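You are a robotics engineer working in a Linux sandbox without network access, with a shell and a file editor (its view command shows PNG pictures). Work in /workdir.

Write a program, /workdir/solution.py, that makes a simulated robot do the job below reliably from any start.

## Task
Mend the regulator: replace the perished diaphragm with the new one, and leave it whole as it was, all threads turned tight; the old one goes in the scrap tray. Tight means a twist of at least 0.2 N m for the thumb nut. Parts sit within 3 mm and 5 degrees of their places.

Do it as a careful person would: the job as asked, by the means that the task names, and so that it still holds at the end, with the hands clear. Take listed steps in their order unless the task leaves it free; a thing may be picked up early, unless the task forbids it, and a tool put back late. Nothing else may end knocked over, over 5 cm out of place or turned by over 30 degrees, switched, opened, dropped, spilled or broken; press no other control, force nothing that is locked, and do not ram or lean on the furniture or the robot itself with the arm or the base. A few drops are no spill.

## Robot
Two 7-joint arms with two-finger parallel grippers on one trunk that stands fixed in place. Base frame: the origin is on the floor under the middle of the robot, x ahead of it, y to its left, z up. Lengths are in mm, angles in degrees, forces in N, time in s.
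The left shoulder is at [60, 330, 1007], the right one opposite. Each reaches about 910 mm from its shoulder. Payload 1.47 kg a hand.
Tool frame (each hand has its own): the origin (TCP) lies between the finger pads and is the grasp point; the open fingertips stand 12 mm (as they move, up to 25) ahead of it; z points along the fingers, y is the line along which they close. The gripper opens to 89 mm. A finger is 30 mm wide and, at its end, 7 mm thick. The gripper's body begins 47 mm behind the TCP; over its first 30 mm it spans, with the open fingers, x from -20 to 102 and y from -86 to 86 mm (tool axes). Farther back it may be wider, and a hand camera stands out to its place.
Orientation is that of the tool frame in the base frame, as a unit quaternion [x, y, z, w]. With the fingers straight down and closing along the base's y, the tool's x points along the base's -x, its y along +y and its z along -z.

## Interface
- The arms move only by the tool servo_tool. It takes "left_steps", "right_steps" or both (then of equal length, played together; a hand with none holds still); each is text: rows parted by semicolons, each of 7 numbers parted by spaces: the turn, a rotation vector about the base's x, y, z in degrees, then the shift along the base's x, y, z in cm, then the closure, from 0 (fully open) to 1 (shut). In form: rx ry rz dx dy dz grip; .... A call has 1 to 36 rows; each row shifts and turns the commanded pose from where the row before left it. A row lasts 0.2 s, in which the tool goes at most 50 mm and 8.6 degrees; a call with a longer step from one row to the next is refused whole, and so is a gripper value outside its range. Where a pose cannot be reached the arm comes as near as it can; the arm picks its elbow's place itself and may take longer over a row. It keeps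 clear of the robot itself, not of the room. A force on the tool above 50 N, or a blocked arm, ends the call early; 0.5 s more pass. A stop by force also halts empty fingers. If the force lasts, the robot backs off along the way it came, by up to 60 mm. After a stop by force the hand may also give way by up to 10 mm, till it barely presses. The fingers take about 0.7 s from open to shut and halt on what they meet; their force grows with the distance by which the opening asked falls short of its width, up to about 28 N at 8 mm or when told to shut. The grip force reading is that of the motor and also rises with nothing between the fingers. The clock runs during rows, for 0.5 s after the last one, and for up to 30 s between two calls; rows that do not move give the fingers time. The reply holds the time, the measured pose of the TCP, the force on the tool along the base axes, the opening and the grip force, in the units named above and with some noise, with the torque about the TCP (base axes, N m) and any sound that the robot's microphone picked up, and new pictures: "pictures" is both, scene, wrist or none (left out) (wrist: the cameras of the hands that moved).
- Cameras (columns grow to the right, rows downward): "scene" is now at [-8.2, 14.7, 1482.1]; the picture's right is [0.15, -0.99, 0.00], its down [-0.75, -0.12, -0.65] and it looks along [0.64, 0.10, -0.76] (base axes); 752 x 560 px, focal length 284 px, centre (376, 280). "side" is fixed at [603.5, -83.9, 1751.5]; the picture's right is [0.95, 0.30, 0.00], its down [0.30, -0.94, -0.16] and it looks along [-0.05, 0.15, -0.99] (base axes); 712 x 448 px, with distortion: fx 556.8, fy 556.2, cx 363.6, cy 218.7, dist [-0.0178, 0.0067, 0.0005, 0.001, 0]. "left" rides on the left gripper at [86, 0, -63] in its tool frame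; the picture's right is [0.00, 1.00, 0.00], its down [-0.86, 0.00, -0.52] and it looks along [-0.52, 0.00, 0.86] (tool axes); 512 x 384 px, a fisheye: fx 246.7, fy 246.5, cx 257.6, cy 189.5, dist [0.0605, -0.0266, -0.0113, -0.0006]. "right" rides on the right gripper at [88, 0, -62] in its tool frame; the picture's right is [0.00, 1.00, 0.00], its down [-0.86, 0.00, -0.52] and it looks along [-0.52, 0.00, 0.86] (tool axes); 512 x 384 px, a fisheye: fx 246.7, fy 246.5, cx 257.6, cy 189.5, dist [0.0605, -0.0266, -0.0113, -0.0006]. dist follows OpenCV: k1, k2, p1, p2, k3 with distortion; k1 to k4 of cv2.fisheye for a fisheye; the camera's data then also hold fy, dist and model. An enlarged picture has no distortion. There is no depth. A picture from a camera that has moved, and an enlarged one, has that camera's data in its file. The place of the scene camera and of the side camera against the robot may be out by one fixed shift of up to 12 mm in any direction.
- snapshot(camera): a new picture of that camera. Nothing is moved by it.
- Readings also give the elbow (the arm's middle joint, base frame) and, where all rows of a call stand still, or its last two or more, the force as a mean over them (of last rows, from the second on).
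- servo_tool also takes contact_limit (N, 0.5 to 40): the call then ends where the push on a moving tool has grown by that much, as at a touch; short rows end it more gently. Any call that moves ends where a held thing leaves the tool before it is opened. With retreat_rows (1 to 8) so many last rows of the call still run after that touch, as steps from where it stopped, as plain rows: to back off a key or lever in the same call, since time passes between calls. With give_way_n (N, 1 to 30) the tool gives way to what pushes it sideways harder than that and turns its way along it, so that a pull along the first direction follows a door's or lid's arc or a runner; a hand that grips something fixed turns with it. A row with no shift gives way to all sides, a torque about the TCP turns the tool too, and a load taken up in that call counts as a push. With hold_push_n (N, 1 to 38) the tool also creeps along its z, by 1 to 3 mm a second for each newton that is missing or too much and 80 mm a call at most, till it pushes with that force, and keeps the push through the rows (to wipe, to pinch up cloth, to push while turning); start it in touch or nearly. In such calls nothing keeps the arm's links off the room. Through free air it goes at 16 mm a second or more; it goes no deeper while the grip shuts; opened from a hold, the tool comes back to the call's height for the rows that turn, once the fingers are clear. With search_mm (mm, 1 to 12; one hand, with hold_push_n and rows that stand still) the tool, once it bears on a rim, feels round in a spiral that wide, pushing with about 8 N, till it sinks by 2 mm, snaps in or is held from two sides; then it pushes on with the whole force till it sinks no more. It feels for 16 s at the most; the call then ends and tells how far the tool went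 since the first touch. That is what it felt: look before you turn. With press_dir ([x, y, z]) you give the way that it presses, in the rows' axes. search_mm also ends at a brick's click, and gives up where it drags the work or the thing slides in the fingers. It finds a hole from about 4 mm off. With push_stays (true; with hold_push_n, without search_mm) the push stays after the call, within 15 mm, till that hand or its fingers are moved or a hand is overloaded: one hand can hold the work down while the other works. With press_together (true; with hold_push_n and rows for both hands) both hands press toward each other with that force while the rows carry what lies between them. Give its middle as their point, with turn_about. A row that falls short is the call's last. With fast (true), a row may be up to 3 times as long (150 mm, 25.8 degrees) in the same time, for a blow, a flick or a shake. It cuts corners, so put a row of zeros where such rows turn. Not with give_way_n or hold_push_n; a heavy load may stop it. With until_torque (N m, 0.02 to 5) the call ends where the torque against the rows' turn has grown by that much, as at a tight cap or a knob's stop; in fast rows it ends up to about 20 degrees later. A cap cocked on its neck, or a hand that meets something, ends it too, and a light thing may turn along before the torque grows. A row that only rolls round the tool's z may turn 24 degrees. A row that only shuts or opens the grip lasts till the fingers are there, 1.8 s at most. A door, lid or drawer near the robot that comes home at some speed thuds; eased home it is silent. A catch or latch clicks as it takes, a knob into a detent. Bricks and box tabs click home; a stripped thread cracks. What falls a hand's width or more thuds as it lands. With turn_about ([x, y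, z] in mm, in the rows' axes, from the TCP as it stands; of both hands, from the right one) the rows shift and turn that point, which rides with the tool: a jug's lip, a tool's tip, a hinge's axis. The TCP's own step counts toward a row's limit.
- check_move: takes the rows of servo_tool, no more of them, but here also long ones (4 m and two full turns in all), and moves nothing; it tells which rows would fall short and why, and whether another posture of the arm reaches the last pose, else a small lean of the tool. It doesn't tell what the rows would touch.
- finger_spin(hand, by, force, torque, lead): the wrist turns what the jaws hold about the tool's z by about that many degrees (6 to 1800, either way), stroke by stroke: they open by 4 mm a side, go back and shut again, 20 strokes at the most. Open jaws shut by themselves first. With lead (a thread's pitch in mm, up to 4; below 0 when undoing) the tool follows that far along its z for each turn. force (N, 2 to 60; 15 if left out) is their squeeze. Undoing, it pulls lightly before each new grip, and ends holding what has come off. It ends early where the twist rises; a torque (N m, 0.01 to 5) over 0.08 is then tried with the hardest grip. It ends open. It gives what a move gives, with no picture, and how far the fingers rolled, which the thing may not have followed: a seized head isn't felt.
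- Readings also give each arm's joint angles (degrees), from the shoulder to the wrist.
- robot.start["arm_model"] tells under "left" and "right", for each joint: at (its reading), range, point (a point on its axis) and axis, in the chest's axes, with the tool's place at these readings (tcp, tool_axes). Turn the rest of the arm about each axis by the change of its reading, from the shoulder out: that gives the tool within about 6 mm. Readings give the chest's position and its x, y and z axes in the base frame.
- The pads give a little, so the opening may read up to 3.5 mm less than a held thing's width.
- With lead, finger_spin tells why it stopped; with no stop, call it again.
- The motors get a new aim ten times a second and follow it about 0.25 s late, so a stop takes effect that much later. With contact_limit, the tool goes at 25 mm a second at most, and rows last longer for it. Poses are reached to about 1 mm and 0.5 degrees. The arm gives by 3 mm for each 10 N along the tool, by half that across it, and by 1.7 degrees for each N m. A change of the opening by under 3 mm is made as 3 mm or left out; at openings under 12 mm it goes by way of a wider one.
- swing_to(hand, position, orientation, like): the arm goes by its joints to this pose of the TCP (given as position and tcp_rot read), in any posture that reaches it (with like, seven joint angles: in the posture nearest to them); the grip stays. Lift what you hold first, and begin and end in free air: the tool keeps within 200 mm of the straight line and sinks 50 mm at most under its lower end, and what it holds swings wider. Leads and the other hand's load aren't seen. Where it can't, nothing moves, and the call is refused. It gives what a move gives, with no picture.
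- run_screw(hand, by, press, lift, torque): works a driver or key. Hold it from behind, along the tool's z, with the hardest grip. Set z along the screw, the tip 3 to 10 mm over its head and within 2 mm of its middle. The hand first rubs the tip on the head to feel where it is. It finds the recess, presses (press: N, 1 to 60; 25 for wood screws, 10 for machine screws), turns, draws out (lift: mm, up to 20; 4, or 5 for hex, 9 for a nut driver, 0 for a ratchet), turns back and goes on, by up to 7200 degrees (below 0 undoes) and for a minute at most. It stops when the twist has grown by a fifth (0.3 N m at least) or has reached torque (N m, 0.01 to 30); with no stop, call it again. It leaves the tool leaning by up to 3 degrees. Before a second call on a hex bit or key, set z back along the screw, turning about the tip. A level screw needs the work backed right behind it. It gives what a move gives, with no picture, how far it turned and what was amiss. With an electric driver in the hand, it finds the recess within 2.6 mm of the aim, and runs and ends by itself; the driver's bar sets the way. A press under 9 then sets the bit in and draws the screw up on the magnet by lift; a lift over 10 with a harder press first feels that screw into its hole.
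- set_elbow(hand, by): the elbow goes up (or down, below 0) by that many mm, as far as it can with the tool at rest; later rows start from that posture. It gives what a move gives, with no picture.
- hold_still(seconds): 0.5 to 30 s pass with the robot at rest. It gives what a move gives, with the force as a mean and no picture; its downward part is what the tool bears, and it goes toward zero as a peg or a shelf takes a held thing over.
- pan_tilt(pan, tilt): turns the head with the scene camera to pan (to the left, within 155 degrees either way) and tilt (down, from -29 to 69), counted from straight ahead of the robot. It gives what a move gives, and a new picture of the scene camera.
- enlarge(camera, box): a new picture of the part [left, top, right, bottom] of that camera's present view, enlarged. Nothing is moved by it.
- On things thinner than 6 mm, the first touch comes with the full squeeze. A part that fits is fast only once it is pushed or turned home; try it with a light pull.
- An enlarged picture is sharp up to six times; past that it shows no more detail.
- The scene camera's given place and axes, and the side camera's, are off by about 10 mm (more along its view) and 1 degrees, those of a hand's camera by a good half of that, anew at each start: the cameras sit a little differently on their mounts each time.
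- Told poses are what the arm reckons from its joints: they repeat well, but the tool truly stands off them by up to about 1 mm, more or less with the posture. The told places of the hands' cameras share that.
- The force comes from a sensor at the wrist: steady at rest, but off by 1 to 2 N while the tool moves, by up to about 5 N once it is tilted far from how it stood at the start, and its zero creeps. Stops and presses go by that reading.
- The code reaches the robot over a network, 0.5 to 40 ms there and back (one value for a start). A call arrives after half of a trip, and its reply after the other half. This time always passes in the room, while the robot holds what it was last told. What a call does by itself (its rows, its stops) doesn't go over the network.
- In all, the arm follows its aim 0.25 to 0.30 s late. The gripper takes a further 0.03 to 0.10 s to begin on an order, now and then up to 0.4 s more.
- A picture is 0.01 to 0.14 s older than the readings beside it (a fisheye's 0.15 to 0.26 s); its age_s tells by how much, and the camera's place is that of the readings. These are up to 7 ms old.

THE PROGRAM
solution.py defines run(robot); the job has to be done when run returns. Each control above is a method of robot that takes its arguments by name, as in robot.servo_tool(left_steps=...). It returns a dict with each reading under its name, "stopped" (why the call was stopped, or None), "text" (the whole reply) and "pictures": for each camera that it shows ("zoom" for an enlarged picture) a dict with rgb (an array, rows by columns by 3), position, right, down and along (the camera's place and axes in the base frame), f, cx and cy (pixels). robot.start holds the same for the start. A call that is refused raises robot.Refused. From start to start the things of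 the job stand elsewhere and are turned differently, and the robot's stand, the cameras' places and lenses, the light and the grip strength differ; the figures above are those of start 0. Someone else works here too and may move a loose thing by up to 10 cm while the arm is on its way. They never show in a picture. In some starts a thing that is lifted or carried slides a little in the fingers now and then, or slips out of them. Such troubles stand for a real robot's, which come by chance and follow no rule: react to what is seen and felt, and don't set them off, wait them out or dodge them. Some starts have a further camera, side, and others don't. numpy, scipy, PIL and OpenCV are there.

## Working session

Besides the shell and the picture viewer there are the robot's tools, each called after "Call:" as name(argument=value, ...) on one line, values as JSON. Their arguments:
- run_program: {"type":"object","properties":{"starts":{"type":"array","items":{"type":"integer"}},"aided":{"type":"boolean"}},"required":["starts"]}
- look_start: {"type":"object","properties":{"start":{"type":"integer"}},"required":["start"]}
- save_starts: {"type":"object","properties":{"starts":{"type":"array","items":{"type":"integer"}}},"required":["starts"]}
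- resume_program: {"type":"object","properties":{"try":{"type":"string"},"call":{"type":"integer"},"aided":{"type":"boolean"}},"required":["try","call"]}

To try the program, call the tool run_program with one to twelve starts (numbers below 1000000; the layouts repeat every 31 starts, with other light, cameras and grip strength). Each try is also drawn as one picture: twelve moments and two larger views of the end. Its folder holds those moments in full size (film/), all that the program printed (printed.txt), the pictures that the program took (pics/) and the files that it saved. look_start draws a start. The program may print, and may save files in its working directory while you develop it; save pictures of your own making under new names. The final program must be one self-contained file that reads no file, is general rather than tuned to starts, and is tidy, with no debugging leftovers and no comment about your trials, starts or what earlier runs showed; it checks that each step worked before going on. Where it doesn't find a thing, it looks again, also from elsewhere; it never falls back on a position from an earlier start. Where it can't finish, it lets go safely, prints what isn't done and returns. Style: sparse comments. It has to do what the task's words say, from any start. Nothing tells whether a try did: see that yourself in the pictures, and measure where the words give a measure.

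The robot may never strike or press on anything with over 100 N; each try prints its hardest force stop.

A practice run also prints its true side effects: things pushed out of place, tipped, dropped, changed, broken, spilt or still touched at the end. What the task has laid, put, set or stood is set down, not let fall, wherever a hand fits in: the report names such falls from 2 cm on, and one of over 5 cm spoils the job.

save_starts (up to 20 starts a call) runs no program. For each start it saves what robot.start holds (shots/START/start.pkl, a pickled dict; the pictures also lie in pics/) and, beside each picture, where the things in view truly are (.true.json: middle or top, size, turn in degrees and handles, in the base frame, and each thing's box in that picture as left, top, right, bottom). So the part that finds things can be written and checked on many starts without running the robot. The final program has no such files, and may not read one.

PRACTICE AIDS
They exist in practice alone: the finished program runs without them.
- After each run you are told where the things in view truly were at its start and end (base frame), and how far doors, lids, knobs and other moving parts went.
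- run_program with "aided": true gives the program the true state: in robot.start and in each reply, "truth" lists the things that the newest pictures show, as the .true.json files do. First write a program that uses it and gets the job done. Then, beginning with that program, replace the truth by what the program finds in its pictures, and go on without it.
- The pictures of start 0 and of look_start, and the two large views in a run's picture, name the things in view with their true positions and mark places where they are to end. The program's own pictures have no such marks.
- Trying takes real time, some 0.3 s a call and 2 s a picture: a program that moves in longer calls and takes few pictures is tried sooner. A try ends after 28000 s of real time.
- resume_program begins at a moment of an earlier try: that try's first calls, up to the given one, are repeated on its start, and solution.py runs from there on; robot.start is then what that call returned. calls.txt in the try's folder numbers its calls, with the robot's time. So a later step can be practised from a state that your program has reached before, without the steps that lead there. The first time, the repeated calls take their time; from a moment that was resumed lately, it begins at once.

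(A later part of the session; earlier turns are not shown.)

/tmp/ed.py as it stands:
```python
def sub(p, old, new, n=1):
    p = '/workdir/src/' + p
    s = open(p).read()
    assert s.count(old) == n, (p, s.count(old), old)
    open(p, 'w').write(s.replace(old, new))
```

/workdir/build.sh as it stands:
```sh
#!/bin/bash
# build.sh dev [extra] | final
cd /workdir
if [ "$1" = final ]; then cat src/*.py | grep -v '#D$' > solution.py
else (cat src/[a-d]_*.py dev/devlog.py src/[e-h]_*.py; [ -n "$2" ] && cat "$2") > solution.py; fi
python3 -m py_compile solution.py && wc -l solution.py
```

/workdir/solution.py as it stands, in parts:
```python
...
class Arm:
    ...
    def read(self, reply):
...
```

```bash
cd /workdir && sed -n 520,1010p solution.py
```

```text
    def merit(found):
        """A pose that explains more edges counts for more."""
        at, support = found
        return support + max(support - 0.4, 0) * sum(len(view.edges(part.all_round, at)[0]) for view in views)

    yaws = (0,) if part.is_round else range(0, 180, 5)
    upright = [flat(place_of(rough), yaw) for yaw in yaws]
    guesses = [scan(part.shape, upright, views[0], 36 if part.grips else 70, 1 + part.radius / 60)]
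    if part.grips:
        guesses += silhouette_poses(views, part, part.middle(rough))
    best = []
    for keep in (4, 3, 2, 1):
        best = sorted([*best, *map(refined, guesses)], key=merit, reverse=True)[:keep]
        guesses = [at for at, _ in best]
        if keep > 2 and part.grips:
            guesses += [at @ pose(UP * 2 * part.disc, (180, 0, 0)) for at in guesses]
    return best[0]


WRIST_BEHIND, WRIST_ASIDE, ARM_LENGTH = 247., 76., 648.
WORK_POSTURE = (20, 25, 0, 100, 0, 75, -80)
REST_POSTURE = (-20, -38, 15, 127, 9, 90, -158)


class Arm:
    """Tracks one arm's commanded pose (aim) and measured pose (at)."""

    def __init__(self, robot, side):
        self.robot, self.side = robot, side
        self.sign = 1 if side == 'left' else -1
        self.shoulder = np.array([60., 330. * self.sign, 1007.])
        self.read(robot.start)
        self.aim = self.at
        self.opening = self.width
        self.lens = robot.start['pictures'][side]
        self.camera_in_tool = inverse(self.at) @ View(self.lens).told
        self.mount = np.eye(4)
        self.seat = None
        self.held = self.in_hand = self.held_width = self.way_back = None

    def read(self, reply):
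        self.at = np.eye(4)
        self.at[:3, :3] = Rotation.from_quat(reply[f'{self.side}_tcp_rot']).as_matrix()
        self.at[:3, 3] = reply[f'{self.side}_position']
        self.width = reply[f'{self.side}_width']
        self.force = np.array(reply[f'{self.side}_force'])
        self.joints = reply[f'{self.side}_joint angles']
        self.stopped = reply['stopped'] or ''
        self.fell_short = 'out of reach' in reply['text']

    def take(self, reply):
        """Reads the reply to a move, and notices a lost load."""
        self.read(reply)
        if self.stopped or self.fell_short:
            self.aim = self.at
        if self.held and (self.width < self.held_width - 5 or 'left the tool' in self.stopped):
            part, self.held = self.held, None
            part.at, part.astray = self.at @ self.in_hand, True
            raise Trouble(f'the {part.name} slipped out of the fingers')

    def wrist_yaw(self, tools):
        return (self.sign * hand_yaw(tools) + 30) % 360 - 30

    def wrist_turns_to(self, tools):
        """The wrist's stop lies where the hand camera points back at the shoulder."""
        wrist = tools[..., :3, 3] - WRIST_BEHIND * tools[..., :3, 2] - self.shoulder
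        inward = np.degrees(np.arctan2(-self.sign * wrist[..., 1], wrist[..., 0]))
        yaws = self.wrist_yaw(tools)
        return (yaws > np.clip(28 - inward, -20, 29)) & (yaws < 280)

    def yaw_along(self, yaw):
        """Of the two hand yaws along that line, the one that suits the wrist."""
        return 115 * self.sign + wrap(yaw - 115 * self.sign, 180)

    def reaches(self, tools, spare=0.):
        along = tools[..., :3, 2]
        wrist = tools[..., :3, 3] - WRIST_BEHIND * along - self.shoulder
        ahead = (wrist * along).sum(-1)
        aside = np.sqrt((wrist ** 2).sum(-1) - ahead ** 2)
        return np.hypot(ahead, aside - WRIST_ASIDE) < ARM_LENGTH - spare

    def drawn_in(self, tool, spare=3.):
        """The nearest pose toward the shoulder that the arm reaches."""
        for share in np.linspace(0, 0.5, 200):
            nearer = shifted(tool, (self.shoulder - place_of(tool)) * [share, share, 0])
            if self.reaches(nearer, spare):
                break
        return nearer

    def swing(self, goal, posture):
        reply = self.robot.swing_to(hand=self.side, position=place_of(goal).tolist(), like=list(posture),
                                    orientation=Rotation.from_matrix(goal[:3, :3]).as_quat().tolist())
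        self.aim = goal
        self.take(reply)
        if self.stopped:
            raise Trouble(f'the {self.side} arm was {self.stopped}')

    def draw_elbow_in(self):
        """Keeps the elbow within the width of the shoulders, since a wall may stand beside the robot."""
        self.swing(self.at, REST_POSTURE)

    def rest(self):
        self.swing(hand_pose((350, 320 * self.sign, 1100), 30 * self.sign), REST_POSTURE)

    def follow(self, steps, **options):
        """Plays (pose, opening) steps, one to a row; tells whether all were played."""
        for first in range(0, len(steps), 36):
            aim, rows = self.aim, []
            for goal, opening in steps[first:first + 36]:
                # The robot keeps two decimals of a row, so the aim is tracked with just those.
                row = np.round([*turn_between(aim, goal), *(place_of(goal) - place_of(aim)) / 10,
                                np.clip(1 - opening / FULL_WIDTH, 0, 1)], 2)
                aim = shifted(turned(aim, row[:3]), 10 * row[3:6])
                rows.append(' '.join(f'{value:.2f}' for value in row))
            reply = self.robot.servo_tool(**{f'{self.side}_steps': '; '.join(rows)}, **options)
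            self.aim, self.opening = aim, opening
            self.take(reply)
            if self.stopped or self.fell_short:
                return False
        return True

    def line(self, goals, step, turn=8., opening=None, start=None):
        steps = []
        start = self.aim if start is None else start
        opening = self.opening if opening is None else opening
        for goal in goals:
            shift, rotation = place_of(goal) - place_of(start), turn_between(start, goal)
            count = max(1, math.ceil(max(np.linalg.norm(shift) / step, np.linalg.norm(rotation) / turn)))
            steps += [(shifted(turned(start, rotation * k), shift * k), opening)
                      for k in np.arange(1, count + 1) / count]
            start = goal
        return steps

    def move(self, *goals, opening=None, step=None):
        """Moves through free air and comes to rest."""
        steps = self.line(goals, step or (25 if self.held else 45), opening=None if self.held else opening)
        self.follow(steps + steps[-1:] * 2)
        if self.stopped or np.linalg.norm(place_of(self.at) - place_of(goals[-1])) > 6:
            self.aim = self.at
            raise Trouble(f'the {self.side} arm did not get to its goal')
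        # Part of each miss is a lasting offset of the command: allow for it from here on.
        miss = place_of(self.at) - place_of(self.aim)
        self.aim = shifted(turned(self.aim, 0.4 * turn_between(self.aim, self.at)), 0.4 * miss)

    def settle(self, goal):
        for _ in range(4):
            self.move(goal)
            if apart(place_of(self.at), place_of(goal)) < 0.3:
                break

    def raised(self, tool, height):
        return self.drawn_in(shifted(tool, UP * max(height - tool[2, 3], 0)))

    def way(self, start, end):
        """From start to end, through an upright pose if the wrist has far to turn."""
        yaws = self.wrist_yaw(np.array([start, end]))
        middle = self.drawn_in(hand_pose((place_of(start) + place_of(end)) / 2, self.sign * yaws.mean()))
        return [start, middle, end] if np.ptp(yaws) > (60 if leaning(start, end) else 140) else [start, end]

    def travel(self, goal, height, opening):
        """Moves the empty hand to the goal, keeping above that height on the way across."""
        start, end = (self.raised(tool, height + 45 * leaning(self.aim, goal)) for tool in (self.aim, goal))
        if self.aim[2, 3] < height - 3:
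            self.move(start)
        self.move(*self.way(start, end), goal, opening=opening)

    def feel(self, goal, limit=3., step=2.):
        """Moves slowly toward the goal; tells whether it touched something on the way."""
        start = self.aim
        steps = self.line([goal], step)
        if self.follow(steps + steps[-1:], contact_limit=limit):
            return False
        if 'line' in self.stopped:
            way = place_of(goal) - place_of(start)
            self.aim = shifted(goal, way * (place_of(self.at) - place_of(goal)).dot(way) / way.dot(way))
        return True

    def press(self, force, **options):
        """Pushes along the fingers; then sets the commanded pose, which the push leaves open, to the true one."""
        self.follow([(self.aim, self.opening)] * 3, hold_push_n=force, **options)
        self.swing(self.at, self.joints)

    def jaws(self, opening):
        self.held = None
        self.follow([(self.aim, opening)])

    def regrip(self, goal, opening):
        """The steps that open the fingers, go to the goal and shut them."""
        back = self.line([goal], 1.2, 22.6, opening)
        return [(self.aim, opening)] + back + back[-1:] + [(goal, 0.)]

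    def stroke(self, start, end, opening, turn, **options):
        """Takes a new grip at start and turns to end; tells whether it got there."""
        ahead = self.line([end], 1.2, turn, 0., start)
        return self.follow(self.regrip(start, opening) + ahead + ahead[-1:], **options)

    def eased(self, tool):
        """The pose shifted a little the way that the hand is pushed sideways."""
        return shifted(tool, np.clip(0.08 * self.force, -0.6, 0.6) * [1, 1, 0])

    def look(self, point=None, size=None):
        """A picture from the hand: all that it sees, or a square of that size round the point."""
        if point is None:
            picture = self.robot.snapshot(camera=self.side)['pictures'][self.side]
        else:
            camera = self.at @ self.camera_in_tool @ self.mount
            half = np.clip(0.5 * size * self.lens['f'] / np.linalg.norm(point - place_of(camera)), 45, 170)
            bounds = np.array(self.lens['rgb'].shape[1::-1])
            centre = np.clip(View(self.lens).pixels(point, camera), half, bounds - half)
            frame = [int(v) for v in (*(centre - half), *(centre + half))]
            picture = self.robot.enlarge(camera=self.side, box=frame)['pictures']['zoom']
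        view = View(picture, self.mount)
        view.fingers.add(fingers(self.width), self.at)
        return view


# How far the fingertips may stand beside and past the point that they grip.
BITES = ((0, 8), (0, 4), (-6, 6), (6, 6), (-6, 4), (6, 4), (-11, 4), (11, 4))
SEARCH_CENTRE = (650., 0., 800.)
# Enough to pass over any loose thing on the bench, wherever it has been put.
CARRY_HEIGHT = 35.
Grasp = namedtuple('Grasp', 'tool width square cost')


class Part:
    """A loose thing. Its colour shows at the height waist; grips are (width, height), the usual one first."""

    def __init__(self, name, shape, tints, radius, waist, grips=(), all_round=None, is_round=True, soft=False):
        self.name, self.shape, self.tints = name, shape, tints
        self.radius, self.waist, self.grips = radius, waist, grips
        self.is_round, self.soft = is_round, soft
        self.height = shape.points[:, 2].max()
        self.disc = max(shape.corners, key=lambda corners: corners[:, 0].max())[:, 2].mean()
        self.all_round = all_round or shape
        self.coloured = shape.corners
        self.at = None
        self.astray = self.undisturbed = False
        self.homes, self.axes, self.tried = {}, {}, []
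        self.twist = 0.

    def middle(self, at=None):
        return apply(self.at if at is None else at, UP * self.waist)

    @cached_property
    def holds(self):
        """Tool poses on the part, with their widths and costs; the first is the square one."""
        ways = [(hand_pose(UP * height, 0, lean) @ pose((aside, 0, depth - tip_ahead(width))), width,
                 10 + 0.5 * abs(lean) + abs(aside) + abs(depth - 8) + 15 * rank)
                for rank, (width, height) in enumerate(self.grips)
                for lean in wrap(np.arange(0, 360, 10)) for aside, depth in BITES]
        tools, widths, costs = (np.array(column) for column in zip(*ways))
        costs[0] = 0
        return tools, widths, costs

    @property
    def width(self):
        return self.grips[0][0]

    @property
    def hold(self):
        """The TCP's height over the foot in the square grasp."""
        return self.holds[0][0, 2, 3]

    def landing(self, in_hand, width):
        """How badly the part, held so, can be stood up on the origin, and the tool pose for it at yaw 0."""
        options = []
        for lean in range(-55, 56, 5):
            tool = hand_pose((0, 0, 0), 0, lean)
            at = tool @ in_hand
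            foot = self.shape.lowest(at)
            low = min(foot, (hand_points(width) @ tool[2, :3]).min() - 1)
            cost = tilt_of(at) + 3 * (foot - low) + 0.2 * abs(lean)
            options.append((cost, shifted(tool, -np.array([*self.middle(at)[:2], low]))))
        return min(options, key=lambda option: option[0])


class Workplace:
    """What is known of the things, and how a hand can get at them."""

    def __init__(self):
        self.nuts = [Part('thumb nut', NUT, {'brass': 1}, 13, 12, [(26, 11), (26, 7.5)], NUT_ALL_ROUND)
                     for _ in range(2)]
        self.cover = Part('cover', COVER, {'blue': 1}, 57, 10, [(34, 19), (64, 4)], COVER_ALL_ROUND, is_round=False)
        self.old, self.new = (Part(name, DIAPHRAGM, tints, 25.5, 5, [(12, 17), (51, 3)], soft=True) for name, tints in
                              (('old diaphragm', {'dun': 1, 'grey': 0.7}), ('new diaphragm', {'red': 1})))
        self.new.coloured = Shape().cylinder(25.5, 1, 4.4).corners
        self.tray = Part('scrap tray', TRAY, {'grey': 1, 'dun': 1}, 80, 18, is_round=False)
        self.things = [*self.nuts, self.cover, self.old, self.new, self.tray]
        self.seat = flat(SEARCH_CENTRE, 90)

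    @property
    def bench(self):
        return self.seat[2, 3] - SEAT_HEIGHT

    @property
    def clear(self):
        """The TCP's height at which the hand passes well over the regulator."""
        return self.seat[2, 3] + 70

    def on_bench(self, point):
        return np.array([point[0], point[1], self.bench])

    def in_work_area(self, point):
        offset = (point - place_of(self.seat))[:2]
        return ((offset > WORK_AREA[0]) & (offset < WORK_AREA[1])).all()

    def home(self, part, arm):
        """The part's place in the regulator as that arm's camera measures it."""
        if arm in part.homes:
            return part.homes[arm]
        if part in self.nuts:
            return arm.seat @ pose((STUD_X * (1 - 2 * self.nuts.index(part)), 0, FLANGE))
        return arm.seat @ pose(UP * (0 if part is self.cover else -RECESS_DEPTH))

    def on_regulator(self, point):
        return BOARD.gap(apply(inverse(self.seat), [self.on_bench(point) + UP])) < 0

    def stands_on_bench(self, part):
        return tilt_of(part.at) < 1 and part.at[2, 3] < self.bench + 3

    def on_stud(self, at):
        x, y, z = apply(inverse(self.seat), place_of(at))
        return math.hypot(abs(x) - STUD_X, y) < 6 and z > -4 and tilt_of(at) < 15

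    def in_tray(self, at):
        x, y, z = apply(inverse(self.tray.at), place_of(at))
        return abs(x) < 50 and abs(y) < 40 and z < 30

    def at_rest(self, part, at):
        """The measured pose, set level if it nearly is, and onto the surface that it nearly touches."""
        middle, tilt = part.middle(at), tilt_of(at)
        if abs(wrap(tilt, 180)) < 5 + 60 / part.radius:
            yaw = yaw_of(self.seat if part.is_round else at)
            at = flat(middle, yaw) @ pose(turn=(180 * (tilt > 90), 0, 0)) @ pose(UP * -part.waist)
        elif part.is_round:
            at = flat(place_of(at), math.degrees(math.atan2(at[1, 2], at[0, 2]))) @ pose(turn=(0, tilt, 0))
        if self.on_regulator(middle):
            level = self.seat[2, 3] + BOARD_TOP
        else:
            level = self.bench + TRAY_FLOOR * (part is not self.tray and not self.tray.astray and self.in_tray(at))
        gap = part.shape.lowest(at) - level
        return shifted(at, UP * -gap) if gap < 5 else at

    def cards(self, behind=0.):
        ahead = wrap(yaw_of(self.seat) - 90, 180)
        return Shape().add(CARDS, flat(place_of(self.seat), ahead) @ pose((max(CARDS_BEHIND, behind), 0, 0)))

    def others(self, part):
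        return [other for other in self.things if other is not part and other.at is not None and not other.astray]

    def obstacles(self, part, at):
        shape = self.cards(at[0, 3] + part.radius - self.seat[0, 3]).add(BODY, self.seat)
        for other in self.others(part):
            shape.add(other.shape, other.at)
        return shape

    def low_way(self, arm, goal):
        """Tool poses that take the held part to the goal just clear of what is in the way, so that it cannot fall far."""
        part = arm.held
        load = np.vstack([hand_points(round(arm.held_width)), apply(arm.in_hand, part.all_round.points)])
        obstacles = self.obstacles(part, part.at)
        tools, heights = [tool for tool, _ in arm.line(arm.way(arm.aim, goal), 10)], []
        for tool in tools:
            points = load @ tool[:3, :3].T + place_of(tool) * [1, 1, 0]
            height = max(self.bench + CARRY_HEIGHT - points[:, 2].min(), min(arm.aim[2, 3], goal[2, 3]))
            while height < self.clear + 45 and obstacles.gap(points + UP * (height - 3)) < 12:
                height += 3
            heights.append(height)
        return [*(arm.drawn_in(shifted(tool, UP * (height - tool[2, 3])))
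                  for tool, height in zip(tools, maximum_filter1d(heights, 3))), goal]

    def grasp(self, arm, part, at, square=False, anyhow=False):
        """The best way for that arm to take the part at that pose, or None; anyhow takes it as if it stood upright."""
        if part in self.nuts and self.on_stud(at):
            tool = hand_pose(apply(at, UP * part.hold), arm.yaw_along(yaw_of(self.seat)))
            return Grasp(tool, part.width, True, 0) if arm.reaches(shifted(tool, UP * 10)) else None
        holds, widths, costs = (column[:1 if square else None] for column in part.holds)
        spins = np.arange(0, 360, 15)
        frame = flat(part.middle(at) - UP * part.waist, yaw_of(at)) if anyhow else at
        tools = np.array([frame @ flat((0, 0, 0), spin) for spin in spins])[:, None] @ holds
        lean = np.degrees(np.arccos(np.clip(-tools[..., 2, 2], -1, 1)))
        roll = np.degrees(np.arcsin(np.clip(np.abs(tools[..., 2, 1]), 0, 1)))
        costs = costs + 0.05 * np.abs(arm.wrist_yaw(tools) - 90) + 0.2 * lean + 0.7 * roll
        if not part.is_round:
            costs += 0.15 * np.abs(wrap(spins, 180))[:, None]
        for failed in part.tried:
            costs += 8 * ((tools[..., :3, :3] * failed[:3, :3]).sum((2, 3)) > 2.85)
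        costs[(lean > 58) | (roll > 30) | ~arm.wrist_turns_to(tools) | ~arm.reaches(shifted(tools, UP * 25))] = np.inf
        obstacles, best = self.obstacles(part, at), None
        for spin, hold in zip(*np.unravel_index(np.argsort(costs, axis=None), costs.shape)):
            cost, tool, width = costs[spin, hold], tools[spin, hold], widths[hold]
            if cost >= (best.cost if best else np.inf):
                break
            points = apply(backed_off(tool, tip_ahead(width + 12) - tip_ahead(width)), hand_points(width + 12))
            room = 4 * (points[:, 2].min() - self.bench)
            if room > 2.5 and part.shape.gap(apply(inverse(at), points)) > 2.5:
                room = min(room, obstacles.gap(points), 12)
                if room > 2.5:
                    cost += (12 - room) * (1 + 5 * len(part.tried))
                    cost += part.landing(inverse(tool) @ at, width)[0] if hold and not anyhow else 0
                    if not best or cost < best.cost:
                        best = Grasp(tool, width, hold == 0 and tilt_of(at) < 1, cost)
        return best

    def placing(self, arm, part, spot, in_hand, width):
        """A tool pose that stands the held part on the spot with room round the hand, or None."""
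        base = part.landing(in_hand, width)[1]
        if part.is_round:
            yaws = [arm.sign * yaw for yaw in sorted(range(30, 280, 15), key=lambda yaw: abs(yaw - 90))]
        else:
            yaws = [arm.yaw_along(yaw_of(spot) - yaw_of(base @ in_hand))]
        obstacles = self.obstacles(part, spot)
        for yaw in yaws:
            tool = flat(place_of(spot), yaw) @ base
            if arm.reaches(shifted(tool, UP * 35), 4) and obstacles.gap(apply(tool, hand_points(width + 12))) > 9:
                return tool
        return None


class Finder(Workplace):
    """Moves the cameras about and finds the things."""

    def __init__(self, robot):
        super().__init__()
        self.robot = robot
        self.arms = [Arm(robot, 'left'), Arm(robot, 'right')]
        self.active = None
        self.sides = cycle([(150, 40), (60, 170), (130, 30), (90, 200)])

    def regroup(self, arm):
        """Brings the arm to a well-stretched posture over the bench."""
        if arm.aim[2, 3] < self.clear + 55:
            arm.move(arm.raised(arm.aim, self.clear + 60))
        arm.swing(hand_pose((SEARCH_CENTRE[0] - 60, 150 * arm.sign, self.clear + 60), 75 * arm.sign), WORK_POSTURE)

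    def stow(self):
        if self.active:
            self.regroup(self.active)
            self.active.rest()
            self.active = None

    def use(self, arm):
        if self.active is not arm:
            self.stow()
            self.active = arm
            self.regroup(arm)

    def arm_near(self, point):
        if self.active and apart(point, self.active.shoulder) < 660:
            return self.active
        return min(self.arms, key=lambda arm: apart(point, arm.shoulder))

    def overlook(self, arm, point, height, yaw=75, lead=45, opening=FULL_WIDTH):
        """Brings the hand over the point and that far past it, but never far behind the regulator."""
        self.use(arm)
        tcp = np.array([*point[:2], height]) + lead * heading(yaw * arm.sign)
        tcp[:2] = np.clip(tcp[:2], (500, -600), place_of(self.seat)[:2] + (30, WORK_AREA[1, 1]))
        goal = arm.drawn_in(hand_pose(tcp, yaw * arm.sign), 12)
        if arm.held:
            arm.move(*self.low_way(arm, goal))
        else:
            arm.travel(goal, self.clear, opening)

    def overview(self, arm, y):
        """A wide picture of the bench from the front."""
        self.overlook(arm, (self.seat[0, 3] - 90, y), self.clear + 70, 30, 0)
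        return arm.look()

    def survey(self):
        """A picture of the bench from the head."""
        self.stow()
        whole = View(self.robot.pan_tilt(pan=0, tilt=48)['pictures']['scene'])
        corners = [(x, y, self.bench) for x in (470, 850) for y in (-560, 560)]
        pixels = np.clip(whole.pixels(corners), 0, whole.rgb.shape[1::-1])
        frame = [int(v) for v in (*pixels.min(0), *pixels.max(0))]
        return View(self.robot.enlarge(camera='scene', box=frame)['pictures']['zoom'])

    def candidates(self, view, part, centre, half):
        """Rough poses of the part; what shows in front of the regulator is taken to lie on it."""
        if part in self.nuts:
            view.lookalikes.add(PIPES, self.seat)
        if part in (self.old, self.tray):
            view.lookalikes.add(self.cards())
        for other in self.others(part):
            if other.tints.keys() == part.tints.keys():
                view.lookalikes.add(other.shape, other.at)
        body = Shape().add(BODY, self.seat)
        for at in sightings(view, part, centre, half):
            if centre[2] < self.bench + 1:
                ray = (view.eye - part.middle(at)) / (view.eye - part.middle(at))[2] * np.arange(0, 80, 2)[:, None]
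```

```bash
cd /workdir && sed -n 1010,1500p solution.py; awk 'length>120{print FILENAME": "FNR": "length}' solution.py
```

```text
                ray = (view.eye - part.middle(at)) / (view.eye - part.middle(at))[2] * np.arange(0, 80, 2)[:, None]
                at = shifted(at, ray[np.flatnonzero(body.gaps(place_of(at) + ray) < 6).max(initial=0)])
            if self.in_work_area(place_of(at)) and not (part is self.tray and self.on_regulator(place_of(at))):
                yield at

    def search(self, part, level):
        """Yields rough poses of the part, looking from the head and then from the hands."""
        yield from self.candidates(self.survey(), part, np.array([600, 0, level]), 520)
        for y, from_front in ((200, True), (-200, True), (-60, False), (60, False), (-400, True)):
            point = np.array([self.seat[0, 3], self.seat[1, 3] + y, level])
            arm = self.arm_near(point)
            if from_front:
                view = self.overview(arm, point[1])
            else:
                self.overlook(arm, point, self.clear + 60)
                view = arm.look()
            yield from self.candidates(view, part, point, 260)

    def see(self, arm, part, guess):
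        """The part's pose from where the hand is, if it still lies much as guessed; else None."""
        view = arm.look(part.middle(guess), 2 * part.radius + 45)
        standing = tilt_of(guess) < 1
        spin = 0 if part.is_round or not standing else 3
        at, support = locate(view, part.shape if standing else part.all_round, guess, (4, 4, 2, 0, 0, spin),
                             yaws=range(-16, 17, 4) if spin else (0,))
        share = colour_share(view, part, at)
        ray, drop = part.middle(at) - view.eye, guess[2, 3] - at[2, 3]
        if support < (0.55 if standing else 0.42) or share < 0.5 or not -6 < drop < (3.5 if standing else 6):
            return None
        return shifted(at, ray / ray[2] * drop)

    def examine(self, part, rough):
        """The part's pose near a rough one, however it lies, from two sides; or None."""
        point = part.middle(rough)
        twins = [other for other in self.others(part) if other.shape is part.shape]
        arm, views = self.arm_near(point), []
        for yaw in next(self.sides):
            self.overlook(arm, point, self.clear + part.radius / 2, yaw, 0)
            views.append(arm.look(point, 2 * part.radius + 110))
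            for twin in twins:
                views[-1].lookalikes.add(twin.shape, twin.at)
        at, support = best_pose(views, part, rough)
        # The brass pipe can pass for a nut, and the empty recess for an upturned diaphragm.
        if (support < (0.62 if part in self.nuts else 0.45)
                or any(np.linalg.norm(twin.middle() - part.middle(at)) < 10 for twin in twins)
                or PIPES.gap(apply(inverse(self.seat) @ at, [UP * (part.height - 4)])) < 0):
            return None
        return self.at_rest(part, at)

    def find(self, part):
        """Looks for the part round its last place, then everywhere."""
        def places():
            if part.at is not None:
                if self.on_regulator(part.middle()):
                    yield part.at
                point = self.on_bench(place_of(part.at))
                arm = self.arm_near(point)
                self.overlook(arm, point, self.clear + 60)
                yield from self.candidates(arm.look(), part, point, 200)
            if part is self.old:
                yield shifted(self.tray.at, UP * TRAY_FLOOR)
                yield shifted(self.seat, UP * -RECESS_DEPTH)
            yield from self.search(part, self.bench)

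        part.astray = True
        for place in places():
            at = self.examine(part, place)
            if at is not None:
                part.at, part.astray = at, False
                return
        raise Trouble(f'the {part.name} was not found')

    def see_regulator(self, arm, guess):
        """The whole regulator in one picture of the hand camera, which may be uncalibrated."""
        view = arm.look(place_of(guess), 240)
        for rough in sightings(view, self.cover, place_of(guess), 40)[:1]:
            rough = flat(place_of(rough), yaw_of(guess) + wrap(yaw_of(rough) - yaw_of(guess), 180))
            at, support = locate(view, WHOLE, rough, (5, 5, 8, 0, 0, 3), 12, range(-16, 17, 8), range(-12, 13, 4))
            if support > 0.45:
                return view, at
        return view, None

    def calibrate(self, arm, guess):
        """Finds the regulator and the camera's true mount together, from several sides."""
        views, poses = [], []
        arm.mount = np.eye(4)
        for yaw, height in ((85, 58), (30, 28), (90, 3), (140, 28), (195, 33), (165, 48), (110, 43), (50, 48)):
            self.overlook(arm, place_of(guess), self.clear + height, yaw, opening=70)
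            view, at = self.see_regulator(arm, guess)
            if at is not None:
                views.append(view)
                poses.append(at)
                guess = flat((*place_of(at)[:2], guess[2, 3]), yaw_of(at))
            if len(views) == 5 or not views and yaw == 30:
                break
        if len(views) < 3:
            return False
        equations = np.vstack([np.c_[view.told[:3, :3], -np.eye(3)] for view in views] + [0.05 * np.eye(3, 6)])
        solved = np.linalg.lstsq(equations, np.r_[-np.ravel([place_of(at) for at in poses]), 0, 0, 0], rcond=None)[0]
        seat, mount = flat(solved[3:], np.median([yaw_of(at) for at in poses])), pose(solved[:3])
        height = self.feel_seat(arm, seat) if all(a.seat is None for a in self.arms) else self.seat[2, 3]
        rise = UP * (height - seat[2, 3])
        for view in views:
            view.mount = mount @ pose(view.told[:3, :3].T @ rise)
        seat, support = fit(WHOLE, shifted(seat, rise), views, (5, 5, 0, 0, 0, 2), (2.5, 1.2, 0.7, 0.7),
                            mount_freedom=(5, 5, 5, 0.7, 0.7, 0.7))
        if support > 0.4:
            arm.seat, arm.mount = seat, views[0].mount
        return support > 0.4

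    def feel_seat(self, arm, seat):
        """Touches the top of the cover, since pictures from above leave its height open."""
        top = place_of(seat) + UP * (self.cover.height + tip_ahead(0))
        arm.travel(arm.drawn_in(hand_pose(top + UP * 25, arm.yaw_along(yaw_of(seat)))), self.clear, 0.)
        if not arm.feel(shifted(arm.aim, UP * -50)):
            raise Trouble('the cover was not felt where it was seen')
        height = arm.at[2, 3] - self.cover.height - tip_ahead(0)
        arm.move(shifted(arm.aim, UP * 20))
        return height

    def get_bearings(self):
        self.stow()
        for arm in self.arms:
            arm.seat = None
            arm.draw_elbow_in()
            arm.rest()
        for rough in self.search(self.cover, self.seat[2, 3]):
            first = self.arm_near(place_of(rough))
            self.seat = flat((*place_of(rough)[:2], self.seat[2, 3]), yaw_of(rough) % 180)
            if self.calibrate(first, self.seat):
                break
        else:
            self.seat = flat(SEARCH_CENTRE, 90)
            raise Trouble('the regulator was not found')
        self.seat = first.seat
        second = self.arms[1 - self.arms.index(first)]
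        if not self.calibrate(second, self.seat):
            raise Trouble(f'the {second.side} hand camera could not be calibrated')
        for part in (*self.nuts, self.cover, self.old):
            part.at, part.undisturbed = self.home(part, first), True


class Handler(Finder):
    """Takes parts and leaves them."""

    def fitters(self, part):
        """The arms that can put the part in its home, the best first."""
        tool = hand_pose(apply(self.home(part, self.arms[0]), UP * (part.hold + 25)), 0)
        nearest = sorted(self.arms, key=lambda arm: apart(place_of(tool), arm.shoulder))
        return list(part.axes) or [arm for arm in nearest if arm.reaches(tool, 3)] or nearest[:1]

    def bare_spots(self, arm, part, y):
        """Places round y with enough bare bench for the part, the nearest and roomiest first."""
        view, cell = self.overview(arm, y), 5.
        points = grid(self.on_bench((self.seat[0, 3], y)), 350, cell)
        bare = disc_mean(view.tinted(points, bench=1), 0, 2) > 0.5
        gap = cv2.distanceTransform(bare.astype(np.uint8), cv2.DIST_L2, 5) * cell
        if not part.is_round:
            along = np.round(25 * heading(yaw_of(self.seat))[:2] / cell).astype(int)
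            gap = np.min([np.roll(gap, k * along, (0, 1)) for k in (-1, 0, 1)], 0) - 10
        cost = np.linalg.norm(points - self.on_bench(place_of(part.at)), axis=2) - 3 * np.minimum(gap, 70)
        usable = (gap > 36) & (points[..., 0] > 500) & (points < place_of(self.seat) + (10, 355, 0)).all(-1)
        return points[usable][np.argsort(cost[usable])]

    def free_spot(self, arm, part, in_hand, width, takers=()):
        """A tool pose that leaves the part on bare bench near by, if possible where one of the takers can get it."""
        wishes = [(taker, 6) for taker in sorted(takers, key=lambda taker: taker is not arm)] + [(arm, 20)]
        for aside in (0, 220):
            spots = self.bare_spots(arm, part, self.seat[1, 3] + aside * arm.sign)
            for taker, fuss in wishes:
                distance = np.max([np.linalg.norm((spots - user.shoulder)[:, :2], axis=1) for user in (arm, taker)], 0)
                for point in spots[distance < 690][:1200:3]:
                    spot = flat(point, yaw_of(self.seat))
                    tool = self.placing(arm, part, spot, in_hand, width)
                    later = tool is not None and self.grasp(taker, part, spot, square=True)
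                    if later and later.cost < fuss + 8 * len(part.tried):
                        return tool
        raise Trouble(f'there is no free place for the {part.name}')

    def approach(self, arm, part, grasp):
        """Brings the open fingers round the part after a last look; returns the tool pose."""
        self.use(arm)
        arm.travel(backed_off(grasp.tool, part.height + 14), self.clear, grasp.width + 12)
        part.astray = True
        at = self.see(arm, part, part.at)
        if at is None:
            raise Trouble(f'the {part.name} is no longer where it was')
        tool, part.at = at @ inverse(part.at) @ grasp.tool, at
        part.tried.append(tool)
        arm.move(backed_off(tool, part.height + 4))
        arm.feel(tool, 4, 5)
        if np.linalg.norm(place_of(arm.at) - place_of(tool)) > 3.5:
            raise Trouble(f'the fingers met something on the way to the {part.name}')
        arm.in_hand = inverse(arm.at) @ at
        if part.undisturbed and part in self.nuts:
            part.homes[arm] = self.see_in_hand(arm, part)
        return tool

    def pick(self, arm, part, grasp):
        tool = self.approach(arm, part, grasp)
        part.undisturbed = False
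        arm.jaws(0.)
        if not (grasp.width - 4 if grasp.square else 0.45 * grasp.width) < arm.width < grasp.width + 2.5:
            raise Trouble(f'the {part.name} is not between the fingers')
        if part in self.nuts and self.on_stud(part.at):
            self.unscrew(arm, part, tool)
            arm.in_hand = hand_pose(UP * part.hold, 0)
        arm.held, arm.held_width, part.astray, part.tried = part, arm.width, False, []
        arm.way_back = tool if grasp.square and self.stands_on_bench(part) else None
        arm.move(arm.drawn_in(shifted(arm.aim, UP * 20), -3), step=5)

    def unscrew(self, arm, nut, tool):
        """Turns the nut, with a light pull toward the end of the thread, till it comes away."""
        travel = max(self.seat[2, 3] + STUD_TOP - 3 - nut.at[2, 3], 0)
        for count in range(int(4 * travel / PITCH) + 16):
            rise = min(count * PITCH / 4, travel)
            level = shifted(tool, UP * rise)
            end = shifted(turned(level, UP * 45), UP * (4 if rise > travel - 2.5 else 0.5))
            if not arm.stroke(turned(level, UP * -45), end, nut.width + 7, 22.6):
                raise Trouble(f'turning the nut was {arm.stopped}')
            if arm.width < nut.width - 4:
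                raise Trouble('the nut is no longer between the fingers')
            if arm.at[2, 3] - level[2, 3] > 2.7 and not arm.feel(shifted(arm.aim, UP * 4), 4):
                return
            tool = arm.eased(tool)
            if apart(place_of(tool), place_of(self.home(nut, arm))) < 6:
                nut.axes[arm] = place_of(tool)[:2]
        raise Trouble('the nut does not come off')

    def see_in_hand(self, arm, part):
        """The part's pose between the fingers, which must still be near the one it was gripped in."""
        guess = arm.at @ arm.in_hand
        view = arm.look(part.middle(guess), 2 * part.radius + 30)
        if part.is_round:
            guess = turned(guess, UP * (hand_yaw(arm.at) - yaw_of(guess)))
        # Rubber is squeezed out of shape, so its size in the picture does not tell its distance.
        shape, depth = (part.shape.narrowed(0.86), 0) if part.soft else (part.shape, 1.5)
        spin, yaws = (0, (0,)) if part.is_round else (4, range(-12, 13, 4))
        at, support = locate(view, shape, guess, (3, 3, depth, 0, 0, spin), 8, yaws=yaws)
        shift = place_of(inverse(arm.at) @ at) - place_of(arm.in_hand)
        if support < 0.5 or (np.abs(shift) > (2, 4, 2.2)).any():
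            raise Trouble(f'the {part.name} has shifted between the fingers')
        return at

    def release(self, arm, part):
        part.astray = True
        arm.jaws(arm.held_width + 13)
        arm.move(backed_off(arm.aim, part.height + 14), step=10)

    def confirm(self, arm, part, expected, tolerance):
        """Checks that the part just left by the hand sits as expected."""
        part.at, part.astray = expected, True
        at = self.see(arm, part, expected)
        if at is None or np.linalg.norm(place_of(at) - place_of(expected)) > tolerance:
            raise Trouble(f'the {part.name} does not sit as it should')
        part.at, part.astray = at, False

    def set_down(self, arm, part, tool):
        arm.move(*self.low_way(arm, shifted(tool, UP * CARRY_HEIGHT)))
        arm.move(shifted(tool, UP * 20))
        touched = arm.feel(shifted(tool, UP * -10))
        if not touched or arm.at[2, 3] > tool[2, 3] + 14:
            raise Trouble(f'the {part.name} did not come to rest at the height expected')
        part.at = self.at_rest(part, tool @ arm.in_hand)
        self.release(arm, part)
        if tilt_of(tool) > 172 and tilt_of(part.at) < 1:
            self.confirm(arm, part, part.at, 12)

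    def park(self, part, takers):
        """Moves the part to a free place on the bench, and sets it as nearly upright as can be."""
        for anyhow in sorted((False, True), reverse=len(part.tried) > 2):
            grasps = {arm: self.grasp(arm, part, part.at, anyhow=anyhow) for arm in self.arms}
            able = [arm for arm in self.arms if grasps[arm]]
            if able:
                break
        else:
            part.astray = True
            raise Trouble(f'no hand can get at the {part.name}')
        arm = min(able, key=lambda arm: grasps[arm].cost + 0.05 * apart(place_of(part.at), arm.shoulder))
        grasp = grasps[arm]
        tool = self.free_spot(arm, part, inverse(grasp.tool) @ part.at, grasp.width, takers)
        spot = self.at_rest(part, tool @ inverse(grasp.tool) @ part.at)
        self.pick(arm, part, grasp)
        if grasp.square:
            spot = flat(self.on_bench(part.middle(spot)), yaw_of(spot))
            exact = self.placing(arm, part, spot, arm.in_hand, grasp.width)
            tool = tool if exact is None else exact
        self.set_down(arm, part, tool)

    def fetch(self, part, users):
        """Returns one of these arms holding the part squarely, by way of the bench if need be."""
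        for _ in range(5):
            if part.astray:
                self.find(part)
            for arm in users:
                grasp = tilt_of(part.at) < 1 and self.grasp(arm, part, part.at, square=True)
                if grasp and grasp.cost < 40:
                    self.pick(arm, part, grasp)
                    return arm
            self.park(part, users)
        raise Trouble(f'the {part.name} cannot be got hold of')

    def let_go(self):
        """Leaves the hands empty and above the work."""
        arm = self.active
        if arm is None:
            return
        if arm.held and arm.way_back is not None:
            tool, arm.way_back = arm.way_back, None
            self.set_down(arm, arm.held, tool)
        part = arm.held
        if not part and arm.aim[2, 3] < self.clear - 2:
            arm.jaws(max(arm.width + 8 * (arm.opening < 5), 20))
        self.regroup(arm)
        if part:
            part.at = arm.at @ arm.in_hand
            self.set_down(arm, part, self.free_spot(arm, part, arm.in_hand, round(arm.held_width)))


TORQUES = (0.36, 0.33, 0.28, 0.24, 0.24)
TRIES = 9


class Job(Handler):
    def tool_for(self, arm, part, at):
        """The tool pose that puts the held part there, turned whichever way suits the wrist."""
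        yaw = yaw_of(self.seat) if part.is_round else hand_yaw(at @ inverse(arm.in_hand))
        tool = hand_pose((0, 0, 0), arm.yaw_along(yaw))
        return shifted(tool, place_of(at) - apply(tool, place_of(arm.in_hand)))

    def lower_into_place(self, part, rim, depth):
        """Fetches the part and lowers it past a rim that high, till it is at most depth over its home."""
        arm = self.fetch(part, self.fitters(part))
        home = self.home(part, arm)
        arm.move(*self.low_way(arm, shifted(self.tool_for(arm, part, home), UP * (rim + 14))))
        for _ in range(2):
            arm.in_hand = inverse(arm.at) @ self.see_in_hand(arm, part)
            if arm not in part.homes:
                # The jaws centre the part; the camera's own error cancels only against a home that it measured.
                arm.in_hand[1, 3] = 0
            tool = self.tool_for(arm, part, home)
            arm.move(shifted(tool, UP * (rim + 8)))
            arm.settle(shifted(tool, UP * (rim + 3)))
            arm.feel(shifted(arm.aim, UP * -(rim + 7)), 4)
            for options in ({}, {'search_mm': 3}):
                if arm.at[2, 3] - tool[2, 3] > depth:
                    arm.press(7, **options)
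            if arm.at[2, 3] - tool[2, 3] < depth:
                return arm, tool
            arm.move(shifted(tool, UP * (rim + 14)), step=5)
        raise Trouble(f'the {part.name} did not go into its place')

    def nut_grip(self, arm, nut):
        x, y, z = apply(self.home(nut, arm), UP * nut.hold)
        return hand_pose((*nut.axes.get(arm, (x, y)), z), arm.yaw_along(yaw_of(self.seat)))

    def run_down(self, nut):
        """Starts the nut on its stud and turns it till it bears; returns the arm."""
        arm, tool = self.lower_into_place(nut, STUD_TOP - FLANGE, 7.2)
        pressed = shifted(tool, UP * (arm.at[2, 3] - tool[2, 3] - 2.5))
        grip = self.nut_grip(arm, nut)
        arm.follow(arm.line([pressed, *(turned(pressed, UP * k, place_of(grip)) for k in (45, -45))], 2, 15))
        arm.held, nut.at, nut.astray = None, shifted(self.home(nut, arm), UP * 4), True
        for count in range(1, 40):
            level = shifted(grip, UP * max(6 - count * PITCH / 4, 0))
            end = shifted(turned(level, UP * -45), UP * (-3 if count < 4 else -0.5))
            turns_freely = arm.stroke(turned(level, UP * 45), end, nut.width + 7, 15, until_torque=0.15)
            if arm.width < nut.width - 4:
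                raise Trouble('the nut is no longer between the fingers')
            if not turns_freely:
                if count < 16:
                    raise Trouble('the nut binds before it is down')
                return arm
            grip = arm.eased(grip)
            nut.axes[arm] = place_of(grip)[:2]
        raise Trouble('the nut does not take the thread')

    def tighten(self, arm, nut):
        """Turns the nut till it resists with more than the twist asked for; a grip that slides is asked for less."""
        tool = self.nut_grip(arm, nut)
        for torque in TORQUES:
            arm.follow(arm.regrip(turned(tool, UP * 25), nut.width + 7))
            arm.follow(arm.line([turned(tool, UP * -35)], 5, 3), until_torque=torque)
            if 'torque' in arm.stopped and arm.width > nut.width - 4:
                nut.twist = torque
                break
        else:
            raise Trouble('the nut does not come tight')
        arm.jaws(nut.width + 7)
        arm.move(tool, shifted(tool, UP * 25), step=10)
        self.confirm(arm, nut, self.home(nut, arm), 2.5)

    def take_stock(self):
        for part in (self.tray, self.new):
            if part.at is None:
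                self.find(part)

    def take_off(self, part):
        for _ in range(5):
            if part.astray:
                self.find(part)
            if self.stands_on_bench(part):
                return
            self.park(part, self.fitters(part))
        raise Trouble(f'the {part.name} cannot be stood on the bench')

    def scrap(self):
        old, tray = self.old, self.tray
        for part in (tray, old):
            if part.astray:
                self.find(part)
        if self.in_tray(old.at):
            return
        arm = self.fetch(old, [min(self.arms, key=lambda arm: apart(place_of(tray.at), arm.shoulder))])
        self.overlook(arm, place_of(tray.at), self.clear + 30)
        at = self.see(arm, tray, tray.at)
        tool = at is not None and self.placing(arm, old, shifted(at, UP * TRAY_FLOOR), arm.in_hand, old.width)
        if at is None or tool is None:
            tray.astray = True
            raise Trouble('the scrap tray is no longer where it was')
        tray.at = at
        self.set_down(arm, old, tool)

    def fit_part(self, part, rim):
        arm, _ = self.lower_into_place(part, rim, 2.5)
        part.at = self.home(part, arm)
        self.release(arm, part)
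        self.confirm(arm, part, part.at, 2.7)

    def screw_on(self, nut):
        self.tighten(self.run_down(nut), nut)

    def check_tight(self, nut):
        arm = self.fitters(nut)[0]
        self.use(arm)
        tool = self.nut_grip(arm, nut)
        arm.travel(shifted(tool, UP * 22), self.clear, nut.width + 12)
        if arm.feel(tool, 4, 5) and arm.at[2, 3] > tool[2, 3] + 2.5:
            raise Trouble('the fingers met something on the way to the nut')
        self.tighten(arm, nut)

    def attempt(self, name, step):
        for count in range(TRIES):
            try:
                if count:
                    self.let_go()
                step()
                return True
            except (Trouble, self.robot.Refused, ValueError, cv2.error) as trouble:
                print(f'While {name}: {trouble}.')
        return False

    def steps(self):
        first, second = self.nuts
        return [('finding the regulator', self.get_bearings),
                ('finding the tray and the new diaphragm', self.take_stock),
                ('taking off the first nut', lambda: self.take_off(first)),
                ('taking off the second nut', lambda: self.take_off(second)),
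                ('taking off the cover', lambda: self.take_off(self.cover)),
                ('scrapping the old diaphragm', self.scrap),
                ('fitting the new diaphragm', lambda: self.fit_part(self.new, RECESS_DEPTH)),
                ('fitting the cover', lambda: self.fit_part(self.cover, STUD_TOP)),
                ('fitting the first nut', lambda: self.screw_on(first)),
                ('fitting the second nut', lambda: self.screw_on(second)),
                ('checking that the second nut is tight', lambda: self.check_tight(second)),
                ('checking that the first nut is tight', lambda: self.check_tight(first))]

    def do(self, steps):
        undone = []
        for index, (name, step) in enumerate(steps):
            if not self.attempt(name, step):
                self.attempt('letting go', self.let_go)
                undone.append(name)
                if step != self.scrap or self.old.undisturbed:
                    undone += [later for later, _ in steps[index + 1:]]
                    break
        if not self.attempt('clearing the hands', self.stow):
            undone.append('clearing the hands')
        if undone:
            print(f'Not done: {", ".join(undone)}.')
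        else:
            print(f'Done; the nuts hold {self.nuts[0].twist} and {self.nuts[1].twist} N m.')


def run(robot):
    job = Job(robot)
    job.do(job.steps())
solution.py: 878: 122
```

```bash
cd /workdir && python3 - <<'E'
exec(open('/tmp/ed.py').read())
import glob,os
old='"""Tool poses that take the held part to the goal just clear of what is in the way, so that it cannot fall far."""'
new='"""Tool poses that take the held part to the goal low over what is in the way, so it cannot fall far."""'
for f in glob.glob('src/*.py'):
    if old in open(f).read():
        sub(os.path.basename(f), old, new); print(f)
E
./build.sh final && awk 'length>120' solution.py | wc -l && python3 -m py_compile solution.py && cp solution.py final_v2.py && md5sum solution.py final_v1.py
```

```text
src/e_plan.py
1496 solution.py
0
6be49a6cbdcd5818d0c96aee1b19ba66  solution.py
9cb2f5f62683b3f4615e9652dffd0f27  final_v1.py
```

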